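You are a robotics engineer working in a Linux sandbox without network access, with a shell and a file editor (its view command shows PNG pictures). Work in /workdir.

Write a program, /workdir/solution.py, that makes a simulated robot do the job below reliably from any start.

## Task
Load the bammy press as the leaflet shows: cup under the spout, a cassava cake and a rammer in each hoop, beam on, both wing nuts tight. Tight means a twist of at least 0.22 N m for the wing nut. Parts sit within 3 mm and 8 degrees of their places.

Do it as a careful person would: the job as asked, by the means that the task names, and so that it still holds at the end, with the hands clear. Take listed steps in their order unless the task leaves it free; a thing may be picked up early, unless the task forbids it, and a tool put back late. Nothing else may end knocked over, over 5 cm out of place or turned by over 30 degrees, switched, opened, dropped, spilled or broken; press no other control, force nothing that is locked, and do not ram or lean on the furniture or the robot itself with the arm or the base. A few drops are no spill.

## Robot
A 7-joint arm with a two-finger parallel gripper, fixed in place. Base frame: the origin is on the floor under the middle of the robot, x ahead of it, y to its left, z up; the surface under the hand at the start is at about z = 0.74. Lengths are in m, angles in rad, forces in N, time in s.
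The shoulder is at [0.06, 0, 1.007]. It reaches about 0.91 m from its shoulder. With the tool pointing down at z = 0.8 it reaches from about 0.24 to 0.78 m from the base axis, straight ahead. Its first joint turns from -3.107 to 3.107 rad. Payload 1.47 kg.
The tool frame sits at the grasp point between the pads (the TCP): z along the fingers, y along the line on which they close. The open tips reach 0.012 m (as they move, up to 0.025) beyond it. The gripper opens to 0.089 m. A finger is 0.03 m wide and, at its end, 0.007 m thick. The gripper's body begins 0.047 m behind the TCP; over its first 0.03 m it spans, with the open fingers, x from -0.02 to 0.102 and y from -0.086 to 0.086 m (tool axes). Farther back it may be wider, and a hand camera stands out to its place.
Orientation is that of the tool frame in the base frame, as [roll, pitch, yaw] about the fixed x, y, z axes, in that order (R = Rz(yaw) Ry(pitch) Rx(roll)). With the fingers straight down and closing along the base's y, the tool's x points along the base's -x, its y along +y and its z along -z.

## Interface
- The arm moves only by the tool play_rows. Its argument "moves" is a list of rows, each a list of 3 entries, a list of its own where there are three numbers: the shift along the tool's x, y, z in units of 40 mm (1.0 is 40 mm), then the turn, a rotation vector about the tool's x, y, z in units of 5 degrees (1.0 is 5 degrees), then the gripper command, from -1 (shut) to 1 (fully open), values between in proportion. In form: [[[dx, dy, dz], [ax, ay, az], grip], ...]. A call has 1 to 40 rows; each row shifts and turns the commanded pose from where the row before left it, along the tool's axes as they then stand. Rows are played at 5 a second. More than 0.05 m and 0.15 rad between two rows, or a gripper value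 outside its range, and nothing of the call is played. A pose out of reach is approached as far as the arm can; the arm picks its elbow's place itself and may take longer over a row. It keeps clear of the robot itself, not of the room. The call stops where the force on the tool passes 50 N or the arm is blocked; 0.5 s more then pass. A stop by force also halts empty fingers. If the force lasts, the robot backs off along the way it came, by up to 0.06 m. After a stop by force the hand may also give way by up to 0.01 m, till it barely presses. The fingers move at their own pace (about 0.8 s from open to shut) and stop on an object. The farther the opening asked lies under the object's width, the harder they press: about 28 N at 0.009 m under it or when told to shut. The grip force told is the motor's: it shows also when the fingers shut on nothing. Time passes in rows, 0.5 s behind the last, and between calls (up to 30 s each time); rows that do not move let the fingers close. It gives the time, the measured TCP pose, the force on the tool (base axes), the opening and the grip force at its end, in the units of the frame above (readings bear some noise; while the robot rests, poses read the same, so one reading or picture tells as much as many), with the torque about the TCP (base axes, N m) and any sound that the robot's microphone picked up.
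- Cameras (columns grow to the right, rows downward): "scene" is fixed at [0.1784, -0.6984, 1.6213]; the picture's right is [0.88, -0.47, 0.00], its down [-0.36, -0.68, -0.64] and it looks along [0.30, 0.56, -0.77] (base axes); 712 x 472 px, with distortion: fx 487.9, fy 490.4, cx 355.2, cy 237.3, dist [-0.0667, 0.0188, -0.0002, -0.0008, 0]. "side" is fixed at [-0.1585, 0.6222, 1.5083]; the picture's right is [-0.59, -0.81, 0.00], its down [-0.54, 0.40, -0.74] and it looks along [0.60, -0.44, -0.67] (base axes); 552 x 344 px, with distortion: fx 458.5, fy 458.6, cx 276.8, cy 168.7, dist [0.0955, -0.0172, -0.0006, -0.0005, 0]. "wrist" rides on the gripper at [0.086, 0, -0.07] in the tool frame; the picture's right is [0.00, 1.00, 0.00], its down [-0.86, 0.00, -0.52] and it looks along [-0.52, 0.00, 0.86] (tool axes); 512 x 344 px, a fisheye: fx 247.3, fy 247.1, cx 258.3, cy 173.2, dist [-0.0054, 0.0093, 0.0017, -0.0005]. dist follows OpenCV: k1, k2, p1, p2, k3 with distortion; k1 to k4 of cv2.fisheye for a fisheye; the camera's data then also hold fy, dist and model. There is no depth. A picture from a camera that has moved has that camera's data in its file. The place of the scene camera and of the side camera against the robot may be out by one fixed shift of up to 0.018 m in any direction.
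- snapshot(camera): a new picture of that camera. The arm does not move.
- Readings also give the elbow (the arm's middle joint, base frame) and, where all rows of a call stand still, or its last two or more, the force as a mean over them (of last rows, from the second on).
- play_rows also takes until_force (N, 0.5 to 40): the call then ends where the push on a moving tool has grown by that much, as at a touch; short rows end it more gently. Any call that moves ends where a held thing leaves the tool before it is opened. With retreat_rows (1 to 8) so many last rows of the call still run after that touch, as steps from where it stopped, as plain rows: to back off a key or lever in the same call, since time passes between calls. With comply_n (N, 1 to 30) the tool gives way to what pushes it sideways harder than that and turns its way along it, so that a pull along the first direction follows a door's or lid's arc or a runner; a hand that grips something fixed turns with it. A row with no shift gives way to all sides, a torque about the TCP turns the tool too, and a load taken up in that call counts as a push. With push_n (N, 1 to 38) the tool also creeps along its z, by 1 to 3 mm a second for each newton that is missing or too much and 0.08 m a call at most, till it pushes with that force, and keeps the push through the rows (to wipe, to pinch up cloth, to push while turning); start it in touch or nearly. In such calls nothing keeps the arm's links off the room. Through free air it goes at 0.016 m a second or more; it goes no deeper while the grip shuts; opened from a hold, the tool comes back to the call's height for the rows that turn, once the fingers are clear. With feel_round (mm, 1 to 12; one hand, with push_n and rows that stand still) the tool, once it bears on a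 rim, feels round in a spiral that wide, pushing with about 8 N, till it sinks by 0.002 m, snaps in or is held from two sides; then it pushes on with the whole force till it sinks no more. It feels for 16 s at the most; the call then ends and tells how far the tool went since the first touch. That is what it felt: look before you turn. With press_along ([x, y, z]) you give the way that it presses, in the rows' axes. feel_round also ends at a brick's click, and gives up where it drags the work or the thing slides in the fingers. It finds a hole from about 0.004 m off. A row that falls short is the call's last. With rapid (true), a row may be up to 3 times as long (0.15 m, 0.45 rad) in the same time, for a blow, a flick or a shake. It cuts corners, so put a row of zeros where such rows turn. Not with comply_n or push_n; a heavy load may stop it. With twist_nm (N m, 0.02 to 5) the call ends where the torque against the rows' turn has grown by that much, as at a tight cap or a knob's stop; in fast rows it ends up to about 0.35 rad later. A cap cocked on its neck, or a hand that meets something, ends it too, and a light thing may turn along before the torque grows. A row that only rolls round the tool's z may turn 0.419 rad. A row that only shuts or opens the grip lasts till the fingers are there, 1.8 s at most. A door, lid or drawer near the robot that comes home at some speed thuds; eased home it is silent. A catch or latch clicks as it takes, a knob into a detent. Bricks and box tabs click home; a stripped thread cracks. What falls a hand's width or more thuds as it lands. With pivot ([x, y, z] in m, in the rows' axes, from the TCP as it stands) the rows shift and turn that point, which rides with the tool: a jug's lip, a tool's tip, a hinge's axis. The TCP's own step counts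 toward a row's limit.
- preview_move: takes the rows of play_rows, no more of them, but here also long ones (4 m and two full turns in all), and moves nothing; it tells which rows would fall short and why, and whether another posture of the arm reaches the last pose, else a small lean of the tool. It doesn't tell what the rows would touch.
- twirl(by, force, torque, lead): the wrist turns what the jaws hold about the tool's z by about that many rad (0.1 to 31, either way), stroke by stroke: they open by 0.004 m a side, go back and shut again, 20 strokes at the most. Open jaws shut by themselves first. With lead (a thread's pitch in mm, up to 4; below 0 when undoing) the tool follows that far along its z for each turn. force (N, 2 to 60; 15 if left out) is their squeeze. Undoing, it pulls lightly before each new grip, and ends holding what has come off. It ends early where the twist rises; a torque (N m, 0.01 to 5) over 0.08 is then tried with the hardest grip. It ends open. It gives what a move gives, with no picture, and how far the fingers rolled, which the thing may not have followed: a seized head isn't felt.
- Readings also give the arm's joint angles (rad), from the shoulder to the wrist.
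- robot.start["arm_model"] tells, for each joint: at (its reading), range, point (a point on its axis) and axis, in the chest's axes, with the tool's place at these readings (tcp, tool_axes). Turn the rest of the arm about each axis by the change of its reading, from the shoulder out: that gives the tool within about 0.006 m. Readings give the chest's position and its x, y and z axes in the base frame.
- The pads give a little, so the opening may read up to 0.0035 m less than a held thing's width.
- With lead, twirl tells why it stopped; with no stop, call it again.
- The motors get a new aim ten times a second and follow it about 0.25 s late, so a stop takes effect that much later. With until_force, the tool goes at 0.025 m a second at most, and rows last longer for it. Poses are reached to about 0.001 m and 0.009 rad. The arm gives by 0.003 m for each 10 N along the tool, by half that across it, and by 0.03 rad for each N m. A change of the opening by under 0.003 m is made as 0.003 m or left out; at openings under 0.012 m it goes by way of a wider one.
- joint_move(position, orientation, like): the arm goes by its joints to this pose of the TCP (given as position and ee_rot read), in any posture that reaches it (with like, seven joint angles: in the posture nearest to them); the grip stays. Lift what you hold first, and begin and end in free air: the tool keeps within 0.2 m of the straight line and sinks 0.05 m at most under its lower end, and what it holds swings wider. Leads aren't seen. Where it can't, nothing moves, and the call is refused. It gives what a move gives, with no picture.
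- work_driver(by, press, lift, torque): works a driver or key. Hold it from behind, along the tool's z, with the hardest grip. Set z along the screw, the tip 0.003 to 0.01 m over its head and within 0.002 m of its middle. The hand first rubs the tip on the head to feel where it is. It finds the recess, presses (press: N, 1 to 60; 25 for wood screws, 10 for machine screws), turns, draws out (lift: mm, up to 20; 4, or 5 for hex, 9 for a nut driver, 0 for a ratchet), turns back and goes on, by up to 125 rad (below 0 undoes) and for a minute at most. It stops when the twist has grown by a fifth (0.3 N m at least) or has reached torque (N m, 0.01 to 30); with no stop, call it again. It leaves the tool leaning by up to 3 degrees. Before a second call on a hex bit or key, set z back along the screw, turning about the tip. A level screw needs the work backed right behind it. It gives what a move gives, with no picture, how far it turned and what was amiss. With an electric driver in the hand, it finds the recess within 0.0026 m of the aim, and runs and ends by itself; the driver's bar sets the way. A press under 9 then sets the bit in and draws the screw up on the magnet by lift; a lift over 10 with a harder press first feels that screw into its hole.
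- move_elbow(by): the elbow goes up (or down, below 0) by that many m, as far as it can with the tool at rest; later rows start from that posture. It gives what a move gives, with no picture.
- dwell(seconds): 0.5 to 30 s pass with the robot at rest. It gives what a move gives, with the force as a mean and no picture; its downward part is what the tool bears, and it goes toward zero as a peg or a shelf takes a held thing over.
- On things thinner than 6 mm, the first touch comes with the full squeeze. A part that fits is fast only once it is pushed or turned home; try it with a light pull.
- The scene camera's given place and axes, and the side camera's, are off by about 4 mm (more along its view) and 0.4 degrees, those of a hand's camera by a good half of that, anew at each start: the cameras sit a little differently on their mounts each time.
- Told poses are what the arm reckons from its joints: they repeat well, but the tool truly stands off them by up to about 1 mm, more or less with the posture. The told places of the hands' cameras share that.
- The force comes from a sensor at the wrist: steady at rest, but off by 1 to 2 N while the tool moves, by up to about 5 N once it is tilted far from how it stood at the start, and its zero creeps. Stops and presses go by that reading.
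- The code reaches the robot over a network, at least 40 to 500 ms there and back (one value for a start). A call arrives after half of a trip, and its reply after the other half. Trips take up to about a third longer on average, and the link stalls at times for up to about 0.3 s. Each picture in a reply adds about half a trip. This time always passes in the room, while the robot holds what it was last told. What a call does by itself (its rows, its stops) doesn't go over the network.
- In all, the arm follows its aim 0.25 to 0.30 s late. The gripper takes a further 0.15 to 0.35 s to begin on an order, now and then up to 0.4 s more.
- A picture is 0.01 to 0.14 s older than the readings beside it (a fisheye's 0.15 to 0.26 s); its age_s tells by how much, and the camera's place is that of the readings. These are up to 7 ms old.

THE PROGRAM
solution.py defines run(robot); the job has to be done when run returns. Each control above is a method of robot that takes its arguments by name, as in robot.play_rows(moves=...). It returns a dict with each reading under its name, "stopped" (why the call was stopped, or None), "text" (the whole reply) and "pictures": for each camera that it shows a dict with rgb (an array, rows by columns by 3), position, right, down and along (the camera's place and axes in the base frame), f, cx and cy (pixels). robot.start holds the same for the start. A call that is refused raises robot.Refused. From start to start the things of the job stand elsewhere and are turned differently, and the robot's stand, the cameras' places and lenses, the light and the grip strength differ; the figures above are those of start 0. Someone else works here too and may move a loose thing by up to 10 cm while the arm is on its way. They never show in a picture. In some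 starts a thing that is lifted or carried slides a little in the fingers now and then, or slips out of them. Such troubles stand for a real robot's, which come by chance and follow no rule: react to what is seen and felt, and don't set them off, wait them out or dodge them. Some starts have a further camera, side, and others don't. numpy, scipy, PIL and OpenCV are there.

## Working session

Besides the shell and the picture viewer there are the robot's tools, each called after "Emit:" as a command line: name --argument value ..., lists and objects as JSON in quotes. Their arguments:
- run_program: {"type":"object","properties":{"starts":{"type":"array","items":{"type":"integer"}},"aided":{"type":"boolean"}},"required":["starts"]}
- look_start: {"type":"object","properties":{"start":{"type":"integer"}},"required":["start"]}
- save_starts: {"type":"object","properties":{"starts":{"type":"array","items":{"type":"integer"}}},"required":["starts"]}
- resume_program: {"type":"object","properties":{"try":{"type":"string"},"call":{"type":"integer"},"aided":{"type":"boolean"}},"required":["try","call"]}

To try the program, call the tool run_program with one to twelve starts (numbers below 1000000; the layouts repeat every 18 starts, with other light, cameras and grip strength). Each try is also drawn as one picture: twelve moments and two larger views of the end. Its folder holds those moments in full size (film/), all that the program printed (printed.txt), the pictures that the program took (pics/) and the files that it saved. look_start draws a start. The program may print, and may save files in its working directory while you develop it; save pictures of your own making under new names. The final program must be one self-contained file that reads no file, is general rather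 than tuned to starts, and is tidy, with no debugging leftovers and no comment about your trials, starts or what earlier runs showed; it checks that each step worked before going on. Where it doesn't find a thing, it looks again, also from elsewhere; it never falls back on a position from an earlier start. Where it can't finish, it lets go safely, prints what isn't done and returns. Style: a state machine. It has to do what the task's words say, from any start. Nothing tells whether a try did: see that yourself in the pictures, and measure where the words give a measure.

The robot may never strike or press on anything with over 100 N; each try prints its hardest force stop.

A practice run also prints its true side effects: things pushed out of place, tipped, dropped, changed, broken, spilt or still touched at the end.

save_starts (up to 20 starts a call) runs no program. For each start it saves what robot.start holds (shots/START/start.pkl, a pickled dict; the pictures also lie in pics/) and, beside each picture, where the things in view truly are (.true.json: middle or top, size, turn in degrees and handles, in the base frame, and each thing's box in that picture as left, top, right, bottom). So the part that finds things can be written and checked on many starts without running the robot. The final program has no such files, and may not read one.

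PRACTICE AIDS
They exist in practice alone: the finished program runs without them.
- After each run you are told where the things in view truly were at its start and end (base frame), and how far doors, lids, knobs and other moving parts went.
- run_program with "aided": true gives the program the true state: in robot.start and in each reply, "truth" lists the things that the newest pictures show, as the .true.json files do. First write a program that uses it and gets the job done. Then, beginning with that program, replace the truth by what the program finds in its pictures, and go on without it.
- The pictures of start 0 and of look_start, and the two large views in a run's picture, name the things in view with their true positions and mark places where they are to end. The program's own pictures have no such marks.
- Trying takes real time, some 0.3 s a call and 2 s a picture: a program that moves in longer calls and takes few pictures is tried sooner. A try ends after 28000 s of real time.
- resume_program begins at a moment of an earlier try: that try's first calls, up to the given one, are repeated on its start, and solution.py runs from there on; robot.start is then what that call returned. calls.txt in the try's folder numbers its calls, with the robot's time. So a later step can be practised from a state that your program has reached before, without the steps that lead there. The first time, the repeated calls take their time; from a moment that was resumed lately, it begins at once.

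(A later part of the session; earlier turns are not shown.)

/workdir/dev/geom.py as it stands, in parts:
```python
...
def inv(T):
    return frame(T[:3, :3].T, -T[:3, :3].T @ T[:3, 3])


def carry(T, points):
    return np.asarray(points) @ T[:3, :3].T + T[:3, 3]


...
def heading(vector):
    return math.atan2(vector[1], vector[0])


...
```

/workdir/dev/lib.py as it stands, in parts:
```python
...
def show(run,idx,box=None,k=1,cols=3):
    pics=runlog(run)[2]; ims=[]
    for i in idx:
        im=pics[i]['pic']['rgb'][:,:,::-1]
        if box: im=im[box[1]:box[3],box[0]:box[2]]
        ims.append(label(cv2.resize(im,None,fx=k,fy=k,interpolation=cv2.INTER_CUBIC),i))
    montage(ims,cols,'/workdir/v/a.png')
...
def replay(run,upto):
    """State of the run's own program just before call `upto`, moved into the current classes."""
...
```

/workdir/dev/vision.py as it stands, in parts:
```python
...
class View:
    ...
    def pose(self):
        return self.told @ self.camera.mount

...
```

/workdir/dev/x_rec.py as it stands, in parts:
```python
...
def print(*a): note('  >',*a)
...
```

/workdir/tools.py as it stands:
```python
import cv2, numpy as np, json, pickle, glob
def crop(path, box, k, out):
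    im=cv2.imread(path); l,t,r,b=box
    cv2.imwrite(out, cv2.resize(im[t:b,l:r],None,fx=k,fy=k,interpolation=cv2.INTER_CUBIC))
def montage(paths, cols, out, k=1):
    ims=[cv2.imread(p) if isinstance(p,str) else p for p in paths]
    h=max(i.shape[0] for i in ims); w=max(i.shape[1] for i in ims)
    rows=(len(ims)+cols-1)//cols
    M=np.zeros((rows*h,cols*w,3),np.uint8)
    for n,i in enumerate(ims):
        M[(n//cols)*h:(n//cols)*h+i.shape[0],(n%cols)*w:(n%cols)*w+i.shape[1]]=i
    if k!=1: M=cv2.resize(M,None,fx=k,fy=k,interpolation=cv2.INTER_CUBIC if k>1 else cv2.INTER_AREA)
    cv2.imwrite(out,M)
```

```bash
cd /workdir/dev; cat world.py vision.py
```

```text
class TableMap:
    """The table from above, pieced together from the survey: where it is, and where it is bare."""

    STEP = 0.004

    def __init__(self, views, height):
        x, y = np.meshgrid(np.arange(-0.3, 1.05, self.STEP), np.arange(-1.0, 1.0, self.STEP))
        self.grid = np.stack([x, y, np.full(x.shape, height)], -1)
        colours, best = np.zeros(self.grid.shape), np.zeros(x.shape)
        for view in views:
            uv = view.project(self.grid)
            weight = sample(view.free, uv) * nearness(view, self.grid)
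            colours[weight > best] = sample(view.colours, uv)[weight > best]
            best = np.maximum(best, weight)
        seen, grey = best > 0.08, np.array([0.0, 0.0, 5.0])
        for spread in (0.2, 0.1, 0.1):
            bare = seen & (np.linalg.norm(colours[..., :2] - grey[:2], axis=2) < spread) & (colours[..., 2] > grey[2] - 0.55)
            grey = np.median(colours[bare], 0)
        self.grey = grey.astype(np.float32)
        greyish = seen & (np.linalg.norm(colours[..., :2] - grey[:2], axis=2) < 0.16) & (colours[..., 2] > grey[2] - 0.7)
        top = cv2.convexHull(cv2.findNonZero(cv2.morphologyEx(greyish.astype(np.uint8), cv2.MORPH_OPEN, np.ones((13, 13)))))
        self.table = cv2.dilate(cv2.fillConvexPoly(np.zeros(x.shape, np.uint8), top, 1), np.ones((9, 9))) > 0
        mat = seen & (colours[..., 0] - grey[0] < -0.2)
        self.off_mat = cv2.distanceTransform((~mat).astype(np.uint8), cv2.DIST_L2, 3) * self.STEP
        self.firm = np.zeros(x.shape, bool)

    def vouch(self, things):
        """Between things that stand on the table there is table."""
        cells = [(thing.middle - self.grid[0, 0])[:2] / self.STEP for thing in things]
        hull = cv2.convexHull(np.rint(cells).astype(np.int32))
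        self.firm |= cv2.fillConvexPoly(np.zeros(self.firm.shape, np.uint8), hull, 1) > 0

    def spots(self, near=None, radius=None, step=1):
        spots = self.grid[::step, ::step][self.table[::step, ::step]]
        return spots if near is None else spots[np.linalg.norm(spots[:, :2] - near[:2], axis=1) < radius]


def best_views(views, point, screens, count=3):
    return sorted((v for v in views if v.shows(point[None], screens)[0]), key=lambda v: -nearness(v, point))[:count]


def sharpen(views, thing, slack, screens=()):
    """Bring a rough find onto the edges: by a fine local search, then by fitting."""
    shifts = lattice(np.arange(-4, 5) * 0.001, np.arange(-4, 5) * 0.001, [0])
    scores = edge_scores(views, thing.kind, thing.pose, shifts, screens, 0.0008)
    reaches = (8, 6, 4, 3, 2, 1.5) if thing.kind.long else (3, 2, 1.5, 1.5)
    return fit(views, Thing(thing.kind, shifted(thing.pose, shifts[scores.argmax()])), slack, screens, reaches)


def gap(a, pose_a, b, pose_b, enough=0.05):
    """The distance between two shapes, or `enough` if it is more."""
    for one, other, T in ((a, b, inv(pose_b) @ pose_a), (b, a, inv(pose_a) @ pose_b)):
        points = carry(T, one.points)
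        close = ((points > other.bounds[0] - enough) & (points < other.bounds[1] + enough)).all(1)
        if close.any():
            enough = min(enough, (other.distance(points[close]) - np.abs(one.radii[close])).min())
    return enough


class World:
    """What is known to stand where."""

    def __init__(self, table_map, press):
        self.map, self.press, self.leaflet = table_map, press, None
        self.loose, self.placed = [], []

    @property
    def table(self):
        return self.press.pose[2, 3]

    def others(self, but=None):
        return [t for t in [self.press, self.leaflet, *self.placed, *self.loose] if t is not None and t is not but]

    def near(self, point, but=None, radius=0.09):
        return [t for t in self.others(but) if t.distance(point[None])[0] < radius]

    def floor(self, spots, but=None):
        """The spots, raised to the top of whatever could bear a thing there."""
        spots = np.c_[spots[:, :2], np.full(len(spots), self.table)]
        planks = [t for t in self.loose if t.kind.long and t.kind is not but and t.tilt < 0.1]
        for thing in [self.press] + planks + [t for t in self.placed if t.kind not in (CUP, HOOP)]:
            local = carry(inv(thing.pose), spots)
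            for normals, offsets, corners in thing.kind.shape.solids:
                top = corners[:, 2].max()
                over = (np.c_[local[:, :2], np.full(len(local), top - 1e-4)] @ normals.T < offsets).all(1)
                spots[over, 2] = np.maximum(spots[over, 2], thing.pose[2, 3] + top)
        return spots

    def possible(self, thing):
        """Whether the thing would be sunk in neither the table nor one of the large things."""
        inner = 0.75 * carry(thing.pose, thing.kind.shape.corners) + 0.25 * thing.middle
        large = [t for t in self.others() if t.kind.long and not thing.kind.order]
        return thing.bottom > self.table - 0.002 and all(t.distance(inner).min() > -0.003 for t in large)

    def settle(self, views, thing, but=None):
        """Fit a loose thing with height and tilt free, then rest it on what is under it if it about lies there."""
        kind, screens = thing.kind, [t for t in self.near(thing.middle, but) if t.distance(thing.middle[None])[0] > 0.003]
        loose = sharpen(views, thing, (0.01, 0.01, 0.003, 0.1, 0.1, 0.3), screens)
        heights = {self.table, self.floor(loose.middle[None], kind)[0, 2]}
        flats = [fit(views, Thing(kind, resting(kind, R, [*loose.middle[:2], z])), FLAT, screens)
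                 for z in heights for R in at_rest(kind, loose.pose[:3, :3])]
        doubt = 0.85 if kind.long else 0.93
        best = max(flats + [loose], key=lambda t: t.edges * (doubt if t is loose else 1) * (1 if self.possible(t) else 0.7))
        if best.kind is CUP:
            best.score *= 0.75 if best.tilt > 0.7 else np.clip(blue_rim(views, best) / 0.07, 0.3, 1)
            flipped = best.pose @ frame(turn([np.pi, 0, 0]), UP * CUP.height)
            if 0.7 < best.tilt < 2.4 and mouth_merit(views, flipped) > mouth_merit(views, best.pose) + 0.015:
                best.pose = flipped
        elif best.kind is HOOP:
            best.score *= np.clip(2 - blue_rim(views, best) / 0.06, 0.3, 1)
        elif best.kind is BOARD:
            ways = [best.pose, best.pose @ frame(about_z(np.pi))]
            best.pose = max(ways, key=lambda pose: edge_scores(views, BOARD, pose, HERE, screens, 0)[0])
        return best

    def on_way_down(self, views, kind, goal, entry):
        """The best match for a thing at its goal or straight above it."""
        screens = [self.press] + self.placed
        views = best_views(views, goal[:3, 3] + UP * (entry + kind.height), screens)
        rises, guesses = lattice([0], [0], np.arange(0, entry + 0.002, 0.001)), []
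        for R in rest_turns(kind, [0]) if kind is NUT else [np.eye(3)]:
            pose = goal @ frame(R)
            scores = edge_scores(views, kind, pose, rises, screens) * colour_scores(views, kind, pose, rises, screens)
            guesses.append(Thing(kind, shifted(pose, rises[scores.argmax()]), scores.max()))
        best = max(guesses, key=lambda t: t.score)
        return fit(views, best, (0.001, 0.001, 0.002, 0.03, 0.03, 0.1), screens, (6, 4, 3, 2, 1.5)) if views else best

    def detect(self, views, kind, spots, tilts, count, but=None, strictness=1.0):
        """Up to `count` things of a kind among the spots, where nothing else is known to be."""
        known = [t for t in self.loose + self.placed if t is not but and (t in self.loose or t.kind is kind)]
        for thing in known + [self.leaflet]:
            spots = spots[thing.distance(spots + UP * 0.006) > 0.003]
        screens, found = [self.press, self.leaflet], []
        views = [view.without([self.press] + self.placed + [t for t in known if t.kind.long]) for view in views]
        for tilt in tilts:
            for rough in sweep(views, kind, spots, rest_turns(kind, [tilt]), screens, count + 4):
                shown = best_views(views, rough.middle + UP * 0.012, screens)
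                if shown:
                    found.append(self.settle(shown, rough, but))
        kept = []
        for thing in sorted(found, key=lambda t: -t.merit):
            alone = all(t.distance(thing.middle[None])[0] > 0.004 for t in kept + known)
            if alone and thing.score > strictness * kind.doubtful and self.possible(thing):
                kept.append(thing)
        return kept[:count]

    def clearance(self, shape, pose, things, enough=0.05):
        for thing in things:
            if np.linalg.norm(thing.pose[:3, 3] - pose[:3, 3]) < thing.kind.shape.size + shape.size + enough:
                enough = gap(shape, pose, thing.kind.shape, thing.pose, enough)
        return enough

    def above_table(self, shape, pose):
        return (shape.corners @ pose[2, :3]).min() + pose[2, 3] - self.table


class Camera:
    """What is learnt about the wrist camera: how it sits on its mount, and how it renders grey."""

    def __init__(self):
        self.mount, self.grey = np.eye(4), np.zeros(3, np.float32)


def log_colours(rgb):
    logs = np.log(cv2.GaussianBlur(rgb.astype(np.float32), (0, 0), 0.9) + 4)
    return np.stack([logs[..., 0] - logs[..., 1], logs[..., 1] - logs[..., 2], logs[..., 1]], -1)


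def edge_field(image):
    """Edge strength (saturating at 1) times the cosine and sine of twice the edge's normal angle."""
    gx, gy = (cv2.Sobel(image, cv2.CV_32F, *order) / 8 for order in ((1, 0), (0, 1)))
    field = np.stack([(gx * gx - gy * gy).sum(2), 2 * (gx * gy).sum(2)], -1)
    return field / (np.linalg.norm(field, axis=2, keepdims=True) + 40)


def sample(grid, uv):
    u = np.clip(np.rint(uv[..., 0]), 0, grid.shape[1] - 1).astype(int)
    v = np.clip(np.rint(uv[..., 1]), 0, grid.shape[0] - 1).astype(int)
    return grid[v, u]


class View:
    """One picture of the wrist camera."""

    def __init__(self, picture, width, camera):
        self.picture, self.camera = picture, camera
        axes = np.c_[picture["right"], picture["down"], picture["along"]]
        self.told = frame(Rotation.from_matrix(axes).as_matrix(), picture["position"])
        self.tool = self.told @ inv(CAMERA)
        self.image = cv2.GaussianBlur(picture["rgb"].astype(np.float32), (0, 0), 0.6)
        self.colours = log_colours(picture["rgb"])
        solids = hand_shape(round(width, 3)).solids
        self.width, self.free, self.free_of_palm = width, self._free_of(solids[:7]), self._free_of(solids[6:7])
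        self.cache, self.unclaimed = {}, np.full(self.free.shape, np.inf)

    def without(self, things):
        """This view with the outlines of known things rubbed out, so that they are not taken for something else."""
        blank = np.ones(self.free.shape, np.uint8)
        for thing in things:
            points, uv, normals = self.outline(thing.kind.shape, thing.pose)
            length = thing.kind.shape.pitch * self.picture["f"] / np.linalg.norm(points - self.eye, axis=1, keepdims=True)
            half = normals[:, ::-1] * [1, -1] * length / 2
            cv2.polylines(blank, list(np.rint(np.stack([uv - half, uv + half], 1)).astype(np.int32)), False, 0)
        view = copy(self)
        view.cache, view.unclaimed = {}, cv2.distanceTransform(blank, cv2.DIST_L2, 3)
        return view

    @property
    def pose(self):
        return self.told @ self.camera.mount

    @property
    def eye(self):
        return self.pose[:3, 3]

    def project(self, points):
        p, k = self.picture, self.picture["dist"]
        local = carry(inv(self.pose), points)
        radius = np.hypot(local[..., 0], local[..., 1]) + 1e-12
        angle = np.minimum(np.arctan2(radius, local[..., 2]), 1.5)
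        a2 = angle * angle
        scale = angle * (1 + a2 * (k[0] + a2 * (k[1] + a2 * (k[2] + a2 * k[3])))) / radius
        return local[..., :2] * scale[..., None] * [p["f"], p["fy"]] + [p["cx"], p["cy"]]

    def _free_of(self, solids):
        p = self.picture
        v, u = np.indices(self.image.shape[:2])
        blocked = (np.hypot(u - p["cx"], v - p["cy"]) > 1.02 * p["f"]).astype(np.uint8)
        for _, _, corners in solids:
            between = (corners[:, None] + corners[None]).reshape(-1, 3) / 2
            uv = self.project(carry(self.tool, between))
            cv2.fillConvexPoly(blocked, cv2.convexHull(np.rint(uv).astype(np.int32)), 1)
        blocked[[0, -1]], blocked[:, [0, -1]] = 1, 1
        return cv2.dilate(blocked, np.ones((7, 7), np.uint8)) == 0

    def likeness(self, tint):
        if tint not in self.cache:
            colours = self.colours - self.camera.grey
            off = (colours[..., :2] - tint[:2]) / tint[2:]
            like = np.exp(-0.25 * (off ** 2).sum(2) ** 2 / 2)
            if tint is BRASS:  # it mirrors: a lamp makes it bright and pale, wood makes it deep red
                like = np.max([like, self.likeness(GLINT) * (colours[..., 2] > 0.3), (colours[..., 1] > 0.8) & (colours[..., 0] > 0)], 0)
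            self.cache[tint] = like.astype(np.float32)
        return self.cache[tint]

    def edges(self, zoom):
        """The edge field of the picture shrunk by `zoom`, at full size."""
        if zoom not in self.cache:
            small = cv2.resize(self.image, None, fx=1 / zoom, fy=1 / zoom, interpolation=cv2.INTER_AREA)
            field = cv2.resize(cv2.GaussianBlur(edge_field(small), (0, 0), 0.6), self.image.shape[1::-1])
            self.cache[zoom] = field * (self.unclaimed > 0.5 + zoom)[..., None]
        return self.cache[zoom]

    def shows(self, points, screens=()):
        uv = self.project(points)
        between_fingers = np.abs((points - self.tool[:3, 3]) @ self.tool[:3, 1]) < self.width / 2 + 0.001
        shown = sample(self.free, uv) | between_fingers & sample(self.free_of_palm, uv)
        for thing in screens:
            back = inv(thing.pose)
            shown[shown] = ~thing.kind.shape.hides(carry(back, self.eye), carry(back, points[shown]), 0.0005)
        return shown

    def outline(self, shape, pose, screens=()):
        """The outline points in sight, their pixels, and the outline's normals in the picture."""
        eye = carry(inv(pose), self.eye)
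        points = shape.contour(eye)
        sight = (eye - points) / np.linalg.norm(eye - points, axis=1, keepdims=True)
        keep = ~shape.hides(eye, points) & (np.abs((sight * shape.tangents).sum(1)) < 0.97)
        points, tangents = carry(pose, points[keep]), shape.tangents[keep] @ pose[:3, :3].T
        keep = self.shows(points, screens)
        uv = self.project(points[keep])
        along = self.project(points[keep] + 1e-4 * tangents[keep]) - uv
        along /= np.linalg.norm(along, axis=1, keepdims=True) + 1e-12
        return points[keep], uv, along[:, ::-1] * [1, -1]

    def nearest_edges(self, uv, normals, reach):
        """For each outline pixel: how far along its normal the best edge lies, and how much to trust it."""
        steps = np.arange(-reach - 1.5, reach + 1.51, 0.5)
        profile = 0
        for aside in (-1.2, 0, 1.2):
            at = uv[:, None] + steps[:, None] * normals[:, None] + aside * (normals[:, ::-1] * [1, -1])[:, None]
            profile = profile + cv2.remap(self.image, at.astype(np.float32), None, cv2.INTER_CUBIC) / 3
        slope = np.linalg.norm(profile[:, 2:] - profile[:, :-2], axis=2)
        before, here, after, steps = slope[:, :-2], slope[:, 1:-1], slope[:, 2:], steps[2:-2]
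        merit = np.where((here >= before) & (here > after), here, 0) * np.exp(-(steps / reach) ** 2)
        best = np.arange(len(uv)), merit.argmax(1)
        offset = steps[best[1]] + 0.25 * (before - after)[best] / np.minimum((before - 2 * here + after)[best], -1e-6)
        return offset, np.clip((here[best] - 3) / 18, 0, 1) * (merit[best] > 0)


FLAT, HERE = (0.01, 0.01, 0, 0, 0, 0.2), np.zeros((1, 3))


def twist(x):
    return frame(turn(x[3:]), x[:3])


def fit(views, thing, slack, screens=(), reaches=(3, 2, 1.5, 1.5), axes=np.eye(3), calibrate=False):
    """Move a thing's outline onto the edges. `slack` is the spread allowed in shift and turn along `axes`."""
    camera, pose, middle = views[0].camera, thing.pose, thing.middle
    slack = np.r_[slack, np.array([0.004] * 3 + [0.007] * 3) * calibrate] + 1e-9
    pivot, x, mount = frame(axes, middle), np.zeros(12), camera.mount
    for reach in reaches:
        rows, offsets, trust = [], [], []
        for view in views:
            points, uv, normals = view.outline(thing.kind.shape, pose, screens)
            if len(points) == 0:
                continue
            pull = np.stack([((view.project(points + 1e-5 * e) - uv) * normals).sum(1) for e in np.eye(3)], 1) / 1e-5
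            lens = view.pose[:3, :3]
            rows.append(np.hstack([pull @ axes, np.cross(points - middle, pull) @ axes,
                                   -pull @ lens, -np.cross(points - view.eye, pull) @ lens]))
            found = view.nearest_edges(uv, normals, reach)
            offsets.append(found[0])
            trust.append(found[1])
        if not rows:
            break
        J, offsets, trust, step = np.vstack(rows) * slack, np.concatenate(offsets), np.concatenate(trust), np.zeros(12)
        for i in range(8):
            weight = trust / (1 + ((offsets - J @ step) / max(0.6, reach * 0.7 ** i)) ** 2) ** 2
            step = np.linalg.solve(J.T @ (J * weight[:, None]) + np.eye(12), J.T @ (weight * offsets) - x / slack)
        x += step * slack
        pose = pivot @ twist(x[:6]) @ inv(pivot) @ thing.pose
        if calibrate:
            camera.mount = mount @ twist(x[6:])
    edges = edge_scores(views, thing.kind, pose, HERE, screens, 0)[0]
    return Thing(thing.kind, pose, edges * colour_scores(views, thing.kind, pose, HERE, screens)[0], edges)


def nearness(view, points):
    return (0.3 / np.linalg.norm(points - view.eye, axis=-1)) ** 3


def colour_scores(views, kind, pose, shifts, screens=()):
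    """For each shift of the pose: how well the pictures show the kind's tint there (0 to 1)."""
    skin, total, weights = carry(pose, kind.skin), 0.0, 1e-6
    for view in views:
        points = skin + shifts[:, None]
        weight = view.shows(points.reshape(-1, 3), screens).reshape(points.shape[:2]) * nearness(view, points[:, :1])
        total = total + (weight * sample(view.likeness(kind.tint), view.project(points))).sum(1)
        weights = weights + weight.sum(1)
    return total / weights


def edge_scores(views, kind, pose, shifts, screens=(), blur=0.0016):
    """For each small shift of the pose: how well edges of every bearing follow the outline (up to 1), forgiving about `blur`."""
    total, weights, whole = np.zeros(len(shifts)), 1e-9, 0.0
    for view in views:
        points, _, normals = view.outline(kind.shape, pose, screens)
        if len(points) == 0:
            continue
        weight = nearness(view, points.mean(0))
        zoom = max(1.0, round(2 * blur * view.picture["f"] / np.linalg.norm(points.mean(0) - view.eye)) / 2)
        wanted = np.c_[normals[:, 0] ** 2 - normals[:, 1] ** 2, 2 * normals[:, 0] * normals[:, 1]]
        support = (sample(view.edges(zoom), view.project(points + shifts[:, None])) * wanted).sum(2)
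        bearing = np.floor(np.arctan2(wanted[:, 1], wanted[:, 0]) * 2 / np.pi) % 4
        weakest = np.min([support[:, bearing == b].mean(1) for b in range(4) if (bearing == b).mean() > 0.1], 0)
        total += weight * len(points) * (support.mean(1) + weakest) / 2
        weights += weight * len(points)
        whole = max(whole, weight * 0.25 * len(kind.shape.points))
    return total / max(weights, whole)


def held_pose(view, kind, hold):
    """Where the picture shows a thing to sit in the hand, given where it sat; None if it isn't there.

    Round things are squashed a little by the jaws, so their size tells nothing: they are only followed downward."""
    expected, axes = view.tool @ hold, view.tool[:3, :3]
    pivot = view.tool @ frame(p=(0, 0, fingertip(view.width) - 0.008))
    slides = lattice(np.arange(-8, 9) * 0.001 if kind.order else [0], [0], np.arange(-4, 15) * 0.001)
    shifts = slides[:, :1] * axes[:, 0] - slides[:, 2:] * UP
    doubt = 6 * np.linalg.norm(slides * [2, 0, 1], axis=1)
    guesses = []
    for pitch in np.arange(-6, 7) * (0.02 if kind.long else 0.06) if kind.order else [0]:
        pose = pivot @ frame(turn([0, pitch, 0])) @ inv(pivot) @ expected
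        merit = edge_scores([view], kind, pose, shifts, (), 0.0008) - doubt - 0.4 * abs(pitch)
        guesses.append((merit.max(), shifted(pose, shifts[merit.argmax()]), pitch))
    merit, pose, pitch = max(guesses, key=lambda g: g[0])
    slack = (0.001, 0.0002, 0.0005, 0.0005, 0.03 if pitch else 0.003, 0.001) if kind.order else (0.0002, 0, 0.0001, 0, 0, 0)
    return inv(view.tool) @ fit([view], Thing(kind, pose), slack, (), (2, 1.5, 1.5), axes).pose if merit > 0.12 else None


def blue_rim(views, thing):
    """How much bluer a tube's rim is than both grey and what lies next to it."""
    blues = []
    for view in views:
        inner, rim, outer = (sample(view.colours, view.project(carry(thing.pose, around(radius, [thing.kind.height]))))[:, 1]
                             for radius in (0.018, 0.0237, 0.03))
        blues += list(np.minimum(view.camera.grey[1], (inner + outer) / 2) - rim)
    return np.percentile(blues, 65)


def mouth_merit(views, pose):
    """How well a lying cup has its mouth at this end: by its edges, and by a glimpse of the blue rim."""
    rim = carry(pose, around(0.025, [CUP.height - 0.0005], 24))
    blues = [view.camera.grey[1] - sample(view.colours, view.project(rim))[:, 1] for view in views]
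    return edge_scores(views, CUP, pose, HERE, (), 0)[0] + 2 * np.percentile(blues, 95)


def shows_cake(view, top):
    """Whether the inside of a hoop is pale at this point, as a cake is, and not dark and brown like the board below."""
    points = top + around(0.006, [0])
    red, _, light = np.median(sample(view.colours, view.project(points)), 0) - view.camera.grey
    steep = (view.eye - top)[2] > 0.8 * np.linalg.norm(view.eye - top)
    return steep and view.shows(points).all() and light - 5 * red > -1.0


def resting(kind, R, spot):
    """The pose, turned by R, with the middle over `spot` and the lowest corner at its height."""
    middle = R @ UP * kind.height / 2
    low = (kind.shape.corners @ R[2]).min()
    return frame(R, np.asarray(spot) - [middle[0], middle[1], low if abs(low) > 0.0012 else 0])


def at_rest(kind, R):
    """The orientations near R in which a thing can lie still. A nut on its side may have rolled onto one wing."""
    tilt = min(kind.rests, key=lambda t: abs(np.radians(t) - math.acos(np.clip(R[2, 2], -1, 1))))
    if tilt % 180 == 0:
        return [Rotation.align_vectors([UP * np.sign(R[2, 2])], [R[:, 2]])[0].as_matrix() @ R]
    lying = about_z(heading(R[:, 2]) + np.pi / 2) @ turn([np.radians(tilt), 0, 0])
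    return [lying @ about_z(roll) for roll in ((0, -0.31, 0.31) if kind is NUT and tilt == 90 else [0])]


def rest_turns(kind, tilts):
    turns = []
    for tilt in tilts:
        upright = tilt % 180 == 0
        span = 2 * np.pi / kind.order if upright and kind.order else 2 * np.pi
        step = min(0.3, 0.008 / np.abs(kind.shape.points).max())
        count = 1 if upright and not kind.order else math.ceil(span / max(step, 0.07))
        turns += [about_z(span * i / count) @ turn([np.radians(tilt), 0, 0]) for i in range(count)]
    return turns


def sweep(views, kind, spots, turns, screens=(), most=5):
    """The best places among `spots` for a thing of this kind, in any of these orientations."""
    views = [v for v in views if v.shows(spots).any()]
    lifted = spots + UP * min(kind.height, 0.02) / 2
    likely = np.zeros(len(spots), bool)
    for view in views:
        uv = view.project(lifted)
        reach = int(0.012 * view.picture["f"] / (view.eye[2] - spots[0, 2])) * 2 + 1
        busy = cv2.blur(np.linalg.norm(view.edges(1.0), axis=2), (2 * reach, 2 * reach))
        tinted = cv2.blur(view.likeness(kind.tint), (reach, reach))
        likely |= sample(view.free, uv) & (sample(tinted, uv) > 0.2) & ((sample(busy, uv) > 0.15) | (kind is PRESS))
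    spots = spots[likely]
    if len(spots) == 0:
        return []
    poses = [resting(kind, R, np.zeros(3)) for R in turns]
    colour = np.array([colour_scores(views, kind, pose, spots) for pose in poses])
    colour[colour < max(0.35, 0.8 * colour.max() if kind.long else 0)] = 0
    tiles = np.unique(np.floor(spots[:, :2] / 0.04), axis=0, return_inverse=True)[1].ravel()
    scores = np.zeros(colour.shape)
    for i, pose in enumerate(poses):
        for tile in np.unique(tiles[colour[i] > 0]):
            members = np.flatnonzero((tiles == tile) & (colour[i] > 0))
            centre = spots[members].mean(0)
            near = sorted((v for v in views if v.shows(centre[None] + UP * 0.02, screens)[0]), key=lambda v: -nearness(v, centre))
            scores[i, members] = colour[i, members] * edge_scores(near[:3], kind, shifted(pose, centre), spots[members] - centre)
    found = []
    while len(found) < most and scores.max() > 0.12:
        i, j = np.unravel_index(scores.argmax(), scores.shape)
        found.append(Thing(kind, shifted(poses[i], spots[j]), scores[i, j]))
        scores[:, np.linalg.norm(spots - spots[j], axis=1) < 0.016] = 0
    return found
```

```bash
cd /workdir/dev; cat x_rec.py; cat lib.py; cat odd.sh tr.sh drops.sh par.sh ed.py; cat x_find.py
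```

```text
import pickle, time, traceback
np.set_printoptions(suppress=True,linewidth=200,precision=2)
TRACE=[]
def note(*a): TRACE.append(' '.join(str(x) for x in a))
class Rec:
    def __init__(s,robot): s.robot=robot; s.start=robot.start; s.Refused=robot.Refused; s.log=[]; s.truth=[]; s.last=robot.start; s.npic=0
    def __getattr__(s,name):
        def call(**kw):
            try: r=getattr(s.robot,name)(**kw)
            except s.Refused as e: s.log.append((name,kw,str(e))); raise
            k=dict(r); k.pop('text',None)
            if r.get('pictures'): s.npic+=1
            s.truth=r.get('truth') or s.truth
            s.log.append((name,kw,k)); s.last=r
            extra={a:r[a] for a in r if any(w in a for w in('sound','hear','reach','short')) }
            if extra: note('      !',extra)
            return r
        return call
def mm(x): return (np.asarray(x)*1000).round(1)
def dpose(a,b): return '%s mm %s deg'%(mm(a[:3,3]-b[:3,3]),np.degrees(Rotation.from_matrix(a[:3,:3]@b[:3,:3].T).as_rotvec()).round(1))
def desc(job,t):
    s='%s %s tilt %.0f sc %.2f'%(t.kind.name,mm(t.middle),np.degrees(t.tilt),t.score)
    T=[(np.linalg.norm(np.array(x['centre'])-t.middle),x) for x in job.robot.truth if t.kind.name.split()[-1] in x['name']]
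    if T:
        x=min(T,key=lambda a:a[0])[1]; s+=' | true-est %s tilt %s'%(mm(x['centre']+job.rig.offset-t.middle-(t.pose[:3,1]*-0.0145 if t.kind is BOARD else 0)),x['tilt'])
    return s
def instrument(job):
    rec=job.robot
    def wrap(name):
        f=getattr(job,name)
        def g():
            t0=time.process_time(); n0=len(rec.log)
            try: out=f()
            except Exception as e: note('%d p%d %s !! %s'%(n0,rec.npic,name,e)); raise
            s=''
            if name in('locate','approach','search'): s=desc(job,job.thing)
            if name=='approach' and job.grasp: s+=' style %s cost %.1f direct %s'%(job.grasp.style,job.grasp.cost,job.direct)
            if name=='take': s='w %s f %s'%(job.rig.width,job.rig.reading['finger_force'])
            if name=='verify' and job.slot.thing: s=desc(job,job.slot.thing)+' off goal %s'%mm(job.slot.thing.pose[:3,3]-job.goal(job.slot)[:3,3])
            if name=='calibrate' and job.world: s='press %s sc %.2f mount %s offset %s leaflet %s %.2f'%(mm(job.world.press.pose[:3,3]),job.world.press.score,dpose(job.rig.camera.mount,np.eye(4)),mm(job.rig.offset),dpose(inv(job.world.press.pose)@job.world.leaflet.pose,np.eye(4)),job.world.leaflet.score)
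            if name=='take_stock': s=' '.join('%s:%.2f%s'%(t.kind.name[-4:],t.score,'/%.0f'%np.degrees(t.tilt) if t.tilt>0.01 else '') for t in job.world.loose)
            if name not in('choose','bring') or out.name not in('LOCATE','INSERT'): note('%d p%d %s->%s %.0fs %s'%(n0,rec.npic,name,out.name,time.process_time()-t0,s))
            return out
        setattr(job,name,g)
    for st in State:
        if st.name!='DONE': wrap(st.name.lower())
    hp=globals()['held_pose']
    def held(view,kind,hold):
        h=hp(view,kind,hold)
        if h is not None:
            t=fit([view],Thing(job.thing.kind,view.tool@h),(0,)*6); note('    p%d hold moved'%rec.npic,dpose(h,job.hold),'e%.2f'%t.edges,desc(job,t)[len(t.kind.name):].split('tilt',1)[1])
        return h
    globals()['held_pose']=held
    cr=job.rig.creep
    def creep(tool,step,**kw):
        r=cr(tool,step,**kw)
        if r: note('    stop',kw,'short by',mm(job.rig.pose[2,3]-tool[2,3]),'F',job.rig.reading['wrist_force'],'M',job.rig.reading['torque'])
        return r
    job.rig.creep=creep
import builtins
def print(*a): note('  >',*a)
def run(robot):
    rec=Rec(robot); job=Job(rec); instrument(job)
    try: job.run()
    except Exception: note(traceback.format_exc()); builtins.print(traceback.format_exc()[-600:])
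    open('trace.txt','w').write('\n'.join(TRACE)+'\n')
    pickle.dump((robot.start,rec.log),open('log.pkl','wb'))
    builtins.print([t for t in TRACE if t.startswith('  >')][-1:])
import sys,os,pickle,time; sys.path.insert(0,'/workdir')
from tools import montage
for _m in ('head','geom','shape','models','vision','world','plan','rig','job'):
    if os.path.exists(f'/workdir/dev/{_m}.py'): exec(compile(open(f'/workdir/dev/{_m}.py').read(),_m+'.py','exec'))
np.set_printoptions(suppress=True,linewidth=170,precision=4)
def load(s,run='014'):
    L=pickle.load(open(f'/workdir/runs/{run}_start{s}/log.pkl','rb')); T={}
    for l in L:
        for t in l['truth'] or []: T[(t['name'],tuple(t['centre']))]=t
    return [l for l in L if l['cam']=='wrist'],list(T.values())
def draw(view,things,k=1,pad=None,screens=(),mask=False):
    im=view.picture['rgb'][:,:,::-1].copy()
    if mask: im[cv2.morphologyEx(view.free.astype(np.uint8),cv2.MORPH_GRADIENT,np.ones((2,2),np.uint8))>0]=(255,0,255)
    uv=np.vstack([np.zeros((0,2))]+[view.outline(t.kind.shape,t.pose,[s for s in screens if s is not t])[1] for t in things]); l=t=0
    if pad is not None and len(uv):
        l,t=np.maximum(uv.min(0).astype(int)-pad,0); r,b=uv.max(0).astype(int)+pad; im=im[t:b,l:r]
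    im=cv2.resize(im,None,fx=k,fy=k,interpolation=cv2.INTER_CUBIC)
    for u in uv: cv2.circle(im,tuple(np.round((u-[l,t]+0.5)*k-0.5).astype(int).tolist()),1 if k>3 else 0,(0,255,0),-1)
    return im
def runlog(run):
    start,log=pickle.load(open(f'/workdir/runs/{run}/log.pkl','rb'))
    pics=[None]; w=start['width']
    for n,(name,kw,r) in enumerate(log):
        if isinstance(r,dict):
            w=r.get('width',w)
            if r.get('pictures'): pics.append(dict(n=n,pic=r['pictures']['wrist'],width=w,truth=r.get('truth'),reading=r))
    return start,log,pics
def label(im,s):
    im=np.ascontiguousarray(im); cv2.putText(im,str(s),(3,14),0,0.5,(0,0,0),3); cv2.putText(im,str(s),(3,14),0,0.5,(0,255,255),1); return im
def show(run,idx,box=None,k=1,cols=3):
    pics=runlog(run)[2]; ims=[]
    for i in idx:
        im=pics[i]['pic']['rgb'][:,:,::-1]
        if box: im=im[box[1]:box[3],box[0]:box[2]]
        ims.append(label(cv2.resize(im,None,fx=k,fy=k,interpolation=cv2.INTER_CUBIC),i))
    montage(ims,cols,'/workdir/v/a.png')
def views_of(run):
    start,log,pics=runlog(run); cam=Camera()
    V=[None]+[View(p['pic'],p['width'],cam) for p in pics[1:19]]
    tm=TableMap(V[1:12],TABLE); cam.grey=tm.grey
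    finds=[sharpen(best_views(V[1:12],t.middle,(),4),t,FLAT) for t in sweep(V[1:12],PRESS,tm.spots(step=2),rest_turns(PRESS,[0]))]
    press=max(finds,key=lambda t:t.score)
    press=fit(V[12:19],press,(0.01,0.01,0.002,0,0,0.03),(),(10,8,6,4,3,2,1.5,1.5),calibrate=True)
    get=lru_cache(None)(lambda i: View(pics[i]['pic'],pics[i]['width'],cam))
    return get,pics,World(tm,press),log
def true_near(p,name,point):
    return min((t for t in p['truth'] if name in t['name']),key=lambda t:np.linalg.norm(np.array(t['centre'])-point))
def fitdims(build,d0,obs,reaches=(3,2,1.5,1.5,1.5),fixed=()):
    """obs: list of [views,pose,slack6,screens]; returns dims and poses"""
    names=[k for k in d0 if k not in fixed]; d=dict(d0); xs=[np.zeros(6) for o in obs]
    def P(o,x):
        piv=frame(p=o[1][:3,3]); return piv@twist(x)@inv(piv)@o[1]
    for reach in reaches:
        S=build(**d); Sd=[build(**{**d,k:d[k]+1e-5}) for k in names]; rows=[];off=[];tr=[]
        for n,(o,x) in enumerate(zip(obs,xs)):
            pose=P(o,x)
            for v in o[0]:
                eye=carry(inv(pose),v.eye); pts=S.contour(eye); keep=~S.hides(eye,pts); keep[keep]=v.shows(carry(pose,pts[keep]),o[3])
                if not keep.any(): continue
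                _,uv,nn=v.outline(S,pose,o[3]); J=np.zeros((len(uv),len(names)+6*len(obs)))
                for j,s in enumerate(Sd):
                    if len(s.points)!=len(S.points): raise Exception('count changed '+names[j])
                    J[:,j]=((v.project(carry(pose,s.contour(eye)[keep]))-uv)*nn).sum(1)/1e-5
                for j in range(6): J[:,len(names)+6*n+j]=((v.project(carry(P(o,x+1e-5*np.eye(6)[j]),pts[keep]))-uv)*nn).sum(1)/1e-5
                a,b=v.nearest_edges(uv,nn,reach); rows.append(J); off.append(a); tr.append(b)
        slack=np.r_[[0.002]*len(names),np.concatenate([o[2] for o in obs])]+1e-9
        J=np.vstack(rows)*slack; off=np.concatenate(off); tr=np.concatenate(tr); x0=np.r_[np.zeros(len(names)),np.concatenate(xs)]/slack; st=0*slack
        for i in range(8):
            w=tr/(1+((off-J@st)/max(0.6,reach*0.7**i))**2)**2; H=J.T@(J*w[:,None])+np.eye(len(slack)); st=np.linalg.solve(H,J.T@(w*off)-x0)
        st=st*slack
        for j,k in enumerate(names): d[k]+=st[j]
        xs=[x+st[len(names)+6*n:][:6] for n,x in enumerate(xs)]
    sd=np.sqrt(np.diag(np.linalg.inv(H)))*slack*0.5
    print('inl %.3f'%(w.sum()/tr.sum()),' '.join('%s=%.2f(%.2f)'%(k,d[k]*1000,sd[j]*1000) for j,k in enumerate(names)))
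    return d,[P(o,x) for o,x in zip(obs,xs)]
class Stop(BaseException): pass
class Replay:
    class Refused(Exception): pass
    def __init__(s,start,log,upto): s.start,s.log,s.i,s.upto=start,log,0,upto
    def __getattr__(s,name):
        def call(**kw):
            if s.i>=s.upto: raise Stop()
            n,k,r=s.log[s.i]; s.i+=1; assert n==name,(s.i-1,n,name)
            if isinstance(r,str): raise s.Refused(r)
            return r
        return call
def replay(run,upto):
    """State of the run's own program just before call `upto`, moved into the current classes."""
    import types,io,contextlib
    cache=f'/workdir/runs/{run}/state{upto}.pkl'
    start,log,pics=runlog(run)
    if not os.path.exists(cache):
        src=open(f'/workdir/runs/{run}/solution.py').read().split('import pickle, time')[0]
        m=types.ModuleType('old'); sys.modules['old']=m; exec(src,m.__dict__)
        job=m.Job(Replay(start,log,upto))
        try:
            with contextlib.redirect_stdout(io.StringIO()): job.run()
        except Stop: pass
        job.robot=job.rig.robot=None
        for v in job.views+job.sights: v.cache={}
        class P(pickle.Pickler):
            def persistent_id(s,o): return o.name if isinstance(o,m.Kind) else None
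        P(open(cache,'wb')).dump(job)
    class U(pickle.Unpickler):
        def find_class(s,mod,name): return globals()[name] if mod=='old' else super().find_class(mod,name)
        def persistent_load(s,name): return next(k for k in globals().values() if isinstance(k,Kind) and k.name==name)
    return U(open(cache,'rb')).load(),log,pics
def stocked(run):
    tr=open(f'/workdir/runs/{run}/trace.txt').read()
    return replay(run,int([l for l in tr.split('\n') if 'take_stock->' in l][0].split()[0]))
# odd.sh RUN... : the unusual lines
for r in "$@"; do echo "== $r"; grep -a '!!\|->SEARCH\|->SURVEY\|not in its\|insert->SET\|MAKE_ROOM\|thread->[BS]\|Trace\|heard' /workdir/runs/$r/trace.txt | grep -v 'recover->' | sed 's/  */ /g; s/\[ /[/g; s/true-est/t/' | cut -c1-120 | head -n ${N:-7}; done
# tr.sh RUN [from-call] [lines] : the trace from a call on, without the routine lines
awk -v f=${2:-0} '/^[0-9]/{n=$1} n>=f' /workdir/runs/$1/trace.txt | grep -v '  > .* in place\|^  > [a-z_]*: ' | sed 's/  */ /g; s/\[ /[/g; s/ 0s / /; s/true-est/t/; s/hold moved/hm/; s/until_force/uf/; s/ M \[.*//' | cut -c1-150 | head -n ${3:-40}
# drops.sh RUN... : each test drop and what followed until the next verified part
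for r in "$@"; do echo "== $r"; awk '/DROP/{if(on)print s; on=1; s=$0" :"; next} on&&/^[0-9]/{a=$3; sub(/->.*/,"",a); t=""; if(a~/search|locate/&&match($0,/tilt [0-9]+ sc [0-9.]+/)){split(substr($0,RSTART,RLENGTH),z," "); t=z[2]}; if($4=="!!")t="!"; if(a!="recover"&&a!="approach"&&n++<22)s=s" "substr(a,1,3) t; if($3=="verify->CHOOSE"){print s; on=0;n=0}} END{if(on)print s}' /workdir/runs/$r/trace.txt | sed 's/  */ /g; s/\.[0-9]*//g; s/ DROP //'; done
# par.sh script RUN... : the script on the runs, in two processes
s=$1; shift
OMP_NUM_THREADS=1 OPENBLAS_NUM_THREADS=1 python3 $s $(echo "$@" | tr ' ' '\n' | awk 'NR%2') > /tmp/p1.txt 2>&1 &
OMP_NUM_THREADS=1 OPENBLAS_NUM_THREADS=1 python3 $s $(echo "$@" | tr ' ' '\n' | awk 'NR%2==0') > /tmp/p2.txt 2>&1; wait; cat /tmp/p1.txt /tmp/p2.txt
def sub(f,a,b):
    f='/workdir/dev/'+f; s=open(f).read(); assert s.count(a)==1,(f,s.count(a),a); open(f,'w').write(s.replace(a,b))
def between(f,a,z,b):
    f='/workdir/dev/'+f; s=open(f).read(); assert s.count(a)==1,(f,s.count(a),a); i=s.index(a); j=s.index(z,i+1) if z else len(s); open(f,'w').write(s[:i]+b+s[j:])
exec(open('/workdir/dev/lib.py').read())
for arg in sys.argv[1:]:
    r,p0=map(int,arg.split(':')); run=f'031_start{r}'
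    job,log,pics=stocked(run); w=job.world; w.loose=[t for t in w.loose if t.kind is not CUP]; cam=job.rig.camera
    views=[View(pics[i]['pic'],pics[i]['width'],cam) for i in range(p0+1,p0+4)]
    T=[t for t in pics[p0+1]['truth'] if 'cup' in t['name']][0]; c=np.array(T['centre'])+job.rig.offset
    def d(t): return '%s t%.0f %.2f/%.2f'%(((t.middle-c)*1000).round(0),np.degrees(t.tilt),t.score,t.edges)
    t0=time.time(); F=w.detect(views,CUP,w.floor(w.map.spots(c,0.25)),CUP.rests,3,strictness=0.5); print(r,[d(t) for t in F],'%.0fs'%(time.time()-t0))
    if F:
        w.loose.append(F[0]); G=job.planner.grasps(F[0]); g=job.planner.direct(F[0],G,job.slots[0],job.goal(job.slots[0])); s=g or job.planner.staging(F[0],G)
        print('   ',len(G),g is not None,s and s.style)
    for kind in (HOOP,CAKE,RAMMER): print('    phantom',kind.name,[(np.round(carry(inv(w.press.pose),t.middle),3),round(t.score,2)) for t in w.detect(views,kind,w.floor(w.map.spots(c,0.25)),kind.rests,3,strictness=0.6)])
```

```bash
cd /workdir; ls runs | tail -15; ls runs/031_start62 | head; N=60 sh dev/odd.sh 031_start62
```

```text
030_start57
030_start58
030_start59
031_start60
031_start61
031_start62
031_start63
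031_start64
031_start65
031_start66
031_start67
031_start68
031_start69
031_start70
031_start71
calls.txt
film
film.png
log.pkl
pics
printed.txt
solution.py
trace.txt
== 031_start62
69 p21 bring !! test drop
98 p28 take !! stopped in row 4: the held thing left the tool; the commanded pose is now the measured one
152 p39 take !! the fingers missed the wing nut
159 p40 locate->SEARCH 1s wing nut [608.8 187.6 748.4] tilt 90 sc 0.53 | t [-46.4 -68.7 -0. ] tilt 90
 ! {'heard': 'thud'}
206 p48 bring !! test drop
225 p52 approach->MAKE_ROOM 0s wing nut [471.2 280.1 759.3] tilt 122 sc 0.32 | t [0.2 -0.3 0.1] tilt 124
273 p59 bring !! test drop
307 p64 set_aside !! test drop
369 p74 start_thread->SET_ASIDE 0s 
396 p78 start_thread->BRING 0s 
405 p79 start_thread->SET_ASIDE 0s 
527 p85 approach->MAKE_ROOM 0s wing nut [471.2 280.3 760.1] tilt 121 sc 0.42 | t [0.3 -0.3 -0.9] tilt 124
532 p86 locate->SEARCH 1s wing nut [446.4 305. 760.1] tilt 121 sc 0.00 | t [24. -25. -0.9] tilt 124
548 p90 approach->MAKE_ROOM 0s wing nut [470.9 280.1 758.7] tilt 122 sc 0.39 | t [-0.5 -0.2 0.7] tilt 124
553 p91 locate->SEARCH 0s wing nut [446.2 304.8 758.7] tilt 122 sc 0.00 | t [24.2 -25. 0.7] tilt 124
570 p95 approach->MAKE_ROOM 0s wing nut [470.9 280.1 759. ] tilt 122 sc 0.39 | t [-0.6 -0.3 0.3] tilt 124
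575 p96 locate->SEARCH 1s wing nut [446.1 304.8 759. ] tilt 122 sc 0.00 | t [24.2 -25.1 0.3] tilt 124
594 p100 approach->MAKE_ROOM 0s wing nut [470.9 280.2 758.7] tilt 121 sc 0.36 | t [-0.6 -0.4 0.6] tilt 124
599 p101 locate->SEARCH 0s wing nut [446.1 304.9 758.7] tilt 121 sc 0.00 | t [24.2 -25.2 0.6] tilt 124
618 p105 approach->MAKE_ROOM 0s wing nut [470.5 280. 758.9] tilt 121 sc 0.36 | t [-0.2 -0.3 0.3] tilt 124
618 p105 drag !! no way to take the wing nut
623 p106 approach->MAKE_ROOM 0s wing nut [470.8 280. 759.9] tilt 123 sc 0.40 | t [-0.5 -0.2 -0.6] tilt 124
628 p107 locate->SEARCH 1s wing nut [446.1 304.7 759.9] tilt 123 sc 0.00 | t [24.3 -24.9 -0.6] tilt 124
647 p111 approach->MAKE_ROOM 0s wing nut [470.6 280. 758.8] tilt 122 sc 0.41 | t [-0.2 -0.2 0.5] tilt 124
652 p112 locate->SEARCH 1s wing nut [445.9 304.7 758.8] tilt 122 sc 0.00 | t [24.5 -24.9 0.5] tilt 124
670 p116 approach->MAKE_ROOM 0s wing nut [470.4 279.9 759.1] tilt 122 sc 0.37 | t [-0. -0.1 0.3] tilt 124
670 p116 drag !! no way to take the wing nut
709 p128 approach->MAKE_ROOM 0s wing nut [470.4 280. 759.7] tilt 122 sc 0.42 | t [0.1 -0.1 -0.3] tilt 124
709 p128 drag !! no way to take the wing nut
715 p129 approach->MAKE_ROOM 0s wing nut [470.8 279.1 759.1] tilt 117 sc 0.33 | t [-0.4 0.7 0.2] tilt 124
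```

```bash
cd /workdir/dev; sh tr.sh 031_start62 522 14; cat > /tmp/a.py <<'E'
exec(open('/workdir/dev/lib.py').read())
job,log,pics=replay('031_start62',527)
w=job.world; t=job.thing
print(carry(inv(w.press.pose),t.middle), (inv(w.press.pose)@t.pose)[:3,:3], heading(w.press.pose[:3,0]))
for n in range(527,532):
    k=log[n]; print(n,k[0],{a:b for a,b in k[1].items() if a!='moves'},len(k[1].get('moves',[])),k[2]['position'],k[2]['wrist_force'],k[2]['stopped'],k[2]['width'])
show('031_start62',[84,85,86,89],k=1,cols=2)
E
python3 /tmp/a.py
```

```text
524 p85 locate->APPROACH 1s wing nut [471.2 280.3 760.1] tilt 121 sc 0.42 | t [0.3 -0.3 -0.9] tilt 124
527 p85 approach->MAKE_ROOM wing nut [471.2 280.3 760.1] tilt 121 sc 0.42 | t [0.3 -0.3 -0.9] tilt 124
527 p85 make_room->DRAG 
 stop {'uf': 2.5} short by 7.4 F [-0.2, -0.7, 0.0]
527 p85 drag->LOCATE 1s 
532 p86 locate->SEARCH 1s wing nut [446.4 305. 760.1] tilt 121 sc 0.00 | t [24. -25. -0.9] tilt 124
536 p89 search->LOCATE 2s wing nut [470.9 280.1 758.6] tilt 122 sc 0.38 | t [-0.4 -0.3 0.7] tilt 124
545 p90 locate->APPROACH 2s wing nut [470.9 280.1 758.7] tilt 122 sc 0.39 | t [-0.5 -0.2 0.7] tilt 124
548 p90 approach->MAKE_ROOM wing nut [470.9 280.1 758.7] tilt 122 sc 0.39 | t [-0.5 -0.2 0.7] tilt 124
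548 p90 make_room->DRAG 
 stop {'uf': 2.5} short by 10.2 F [-0.3, -0.8, -0.2]
548 p90 drag->LOCATE 1s 
553 p91 locate->SEARCH wing nut [446.2 304.8 758.7] tilt 122 sc 0.00 | t [24.2 -25. 0.7] tilt 124
557 p94 search->LOCATE 2s wing nut [470.7 280. 758.7] tilt 122 sc 0.36 | t [-0.4 -0.2 0.5] tilt 124Traceback (most recent call last):
  File "/tmp/a.py", line 2, in <module>
    job,log,pics=replay('031_start62',527)
                 ~~~~~~^^^^^^^^^^^^^^^^^^^
  File "<string>", line 97, in replay
  File "<string>", line 1261, in run
  File "<string>", line 1433, in locate
  File "<string>", line 1286, in look_at
  File "<string>", line 1275, in travel
  File "<string>", line 1173, in follow
  File "<string>", line 1155, in play
  File "<string>", line 83, in call
AssertionError: (93, 'dwell', 'play_rows')
```

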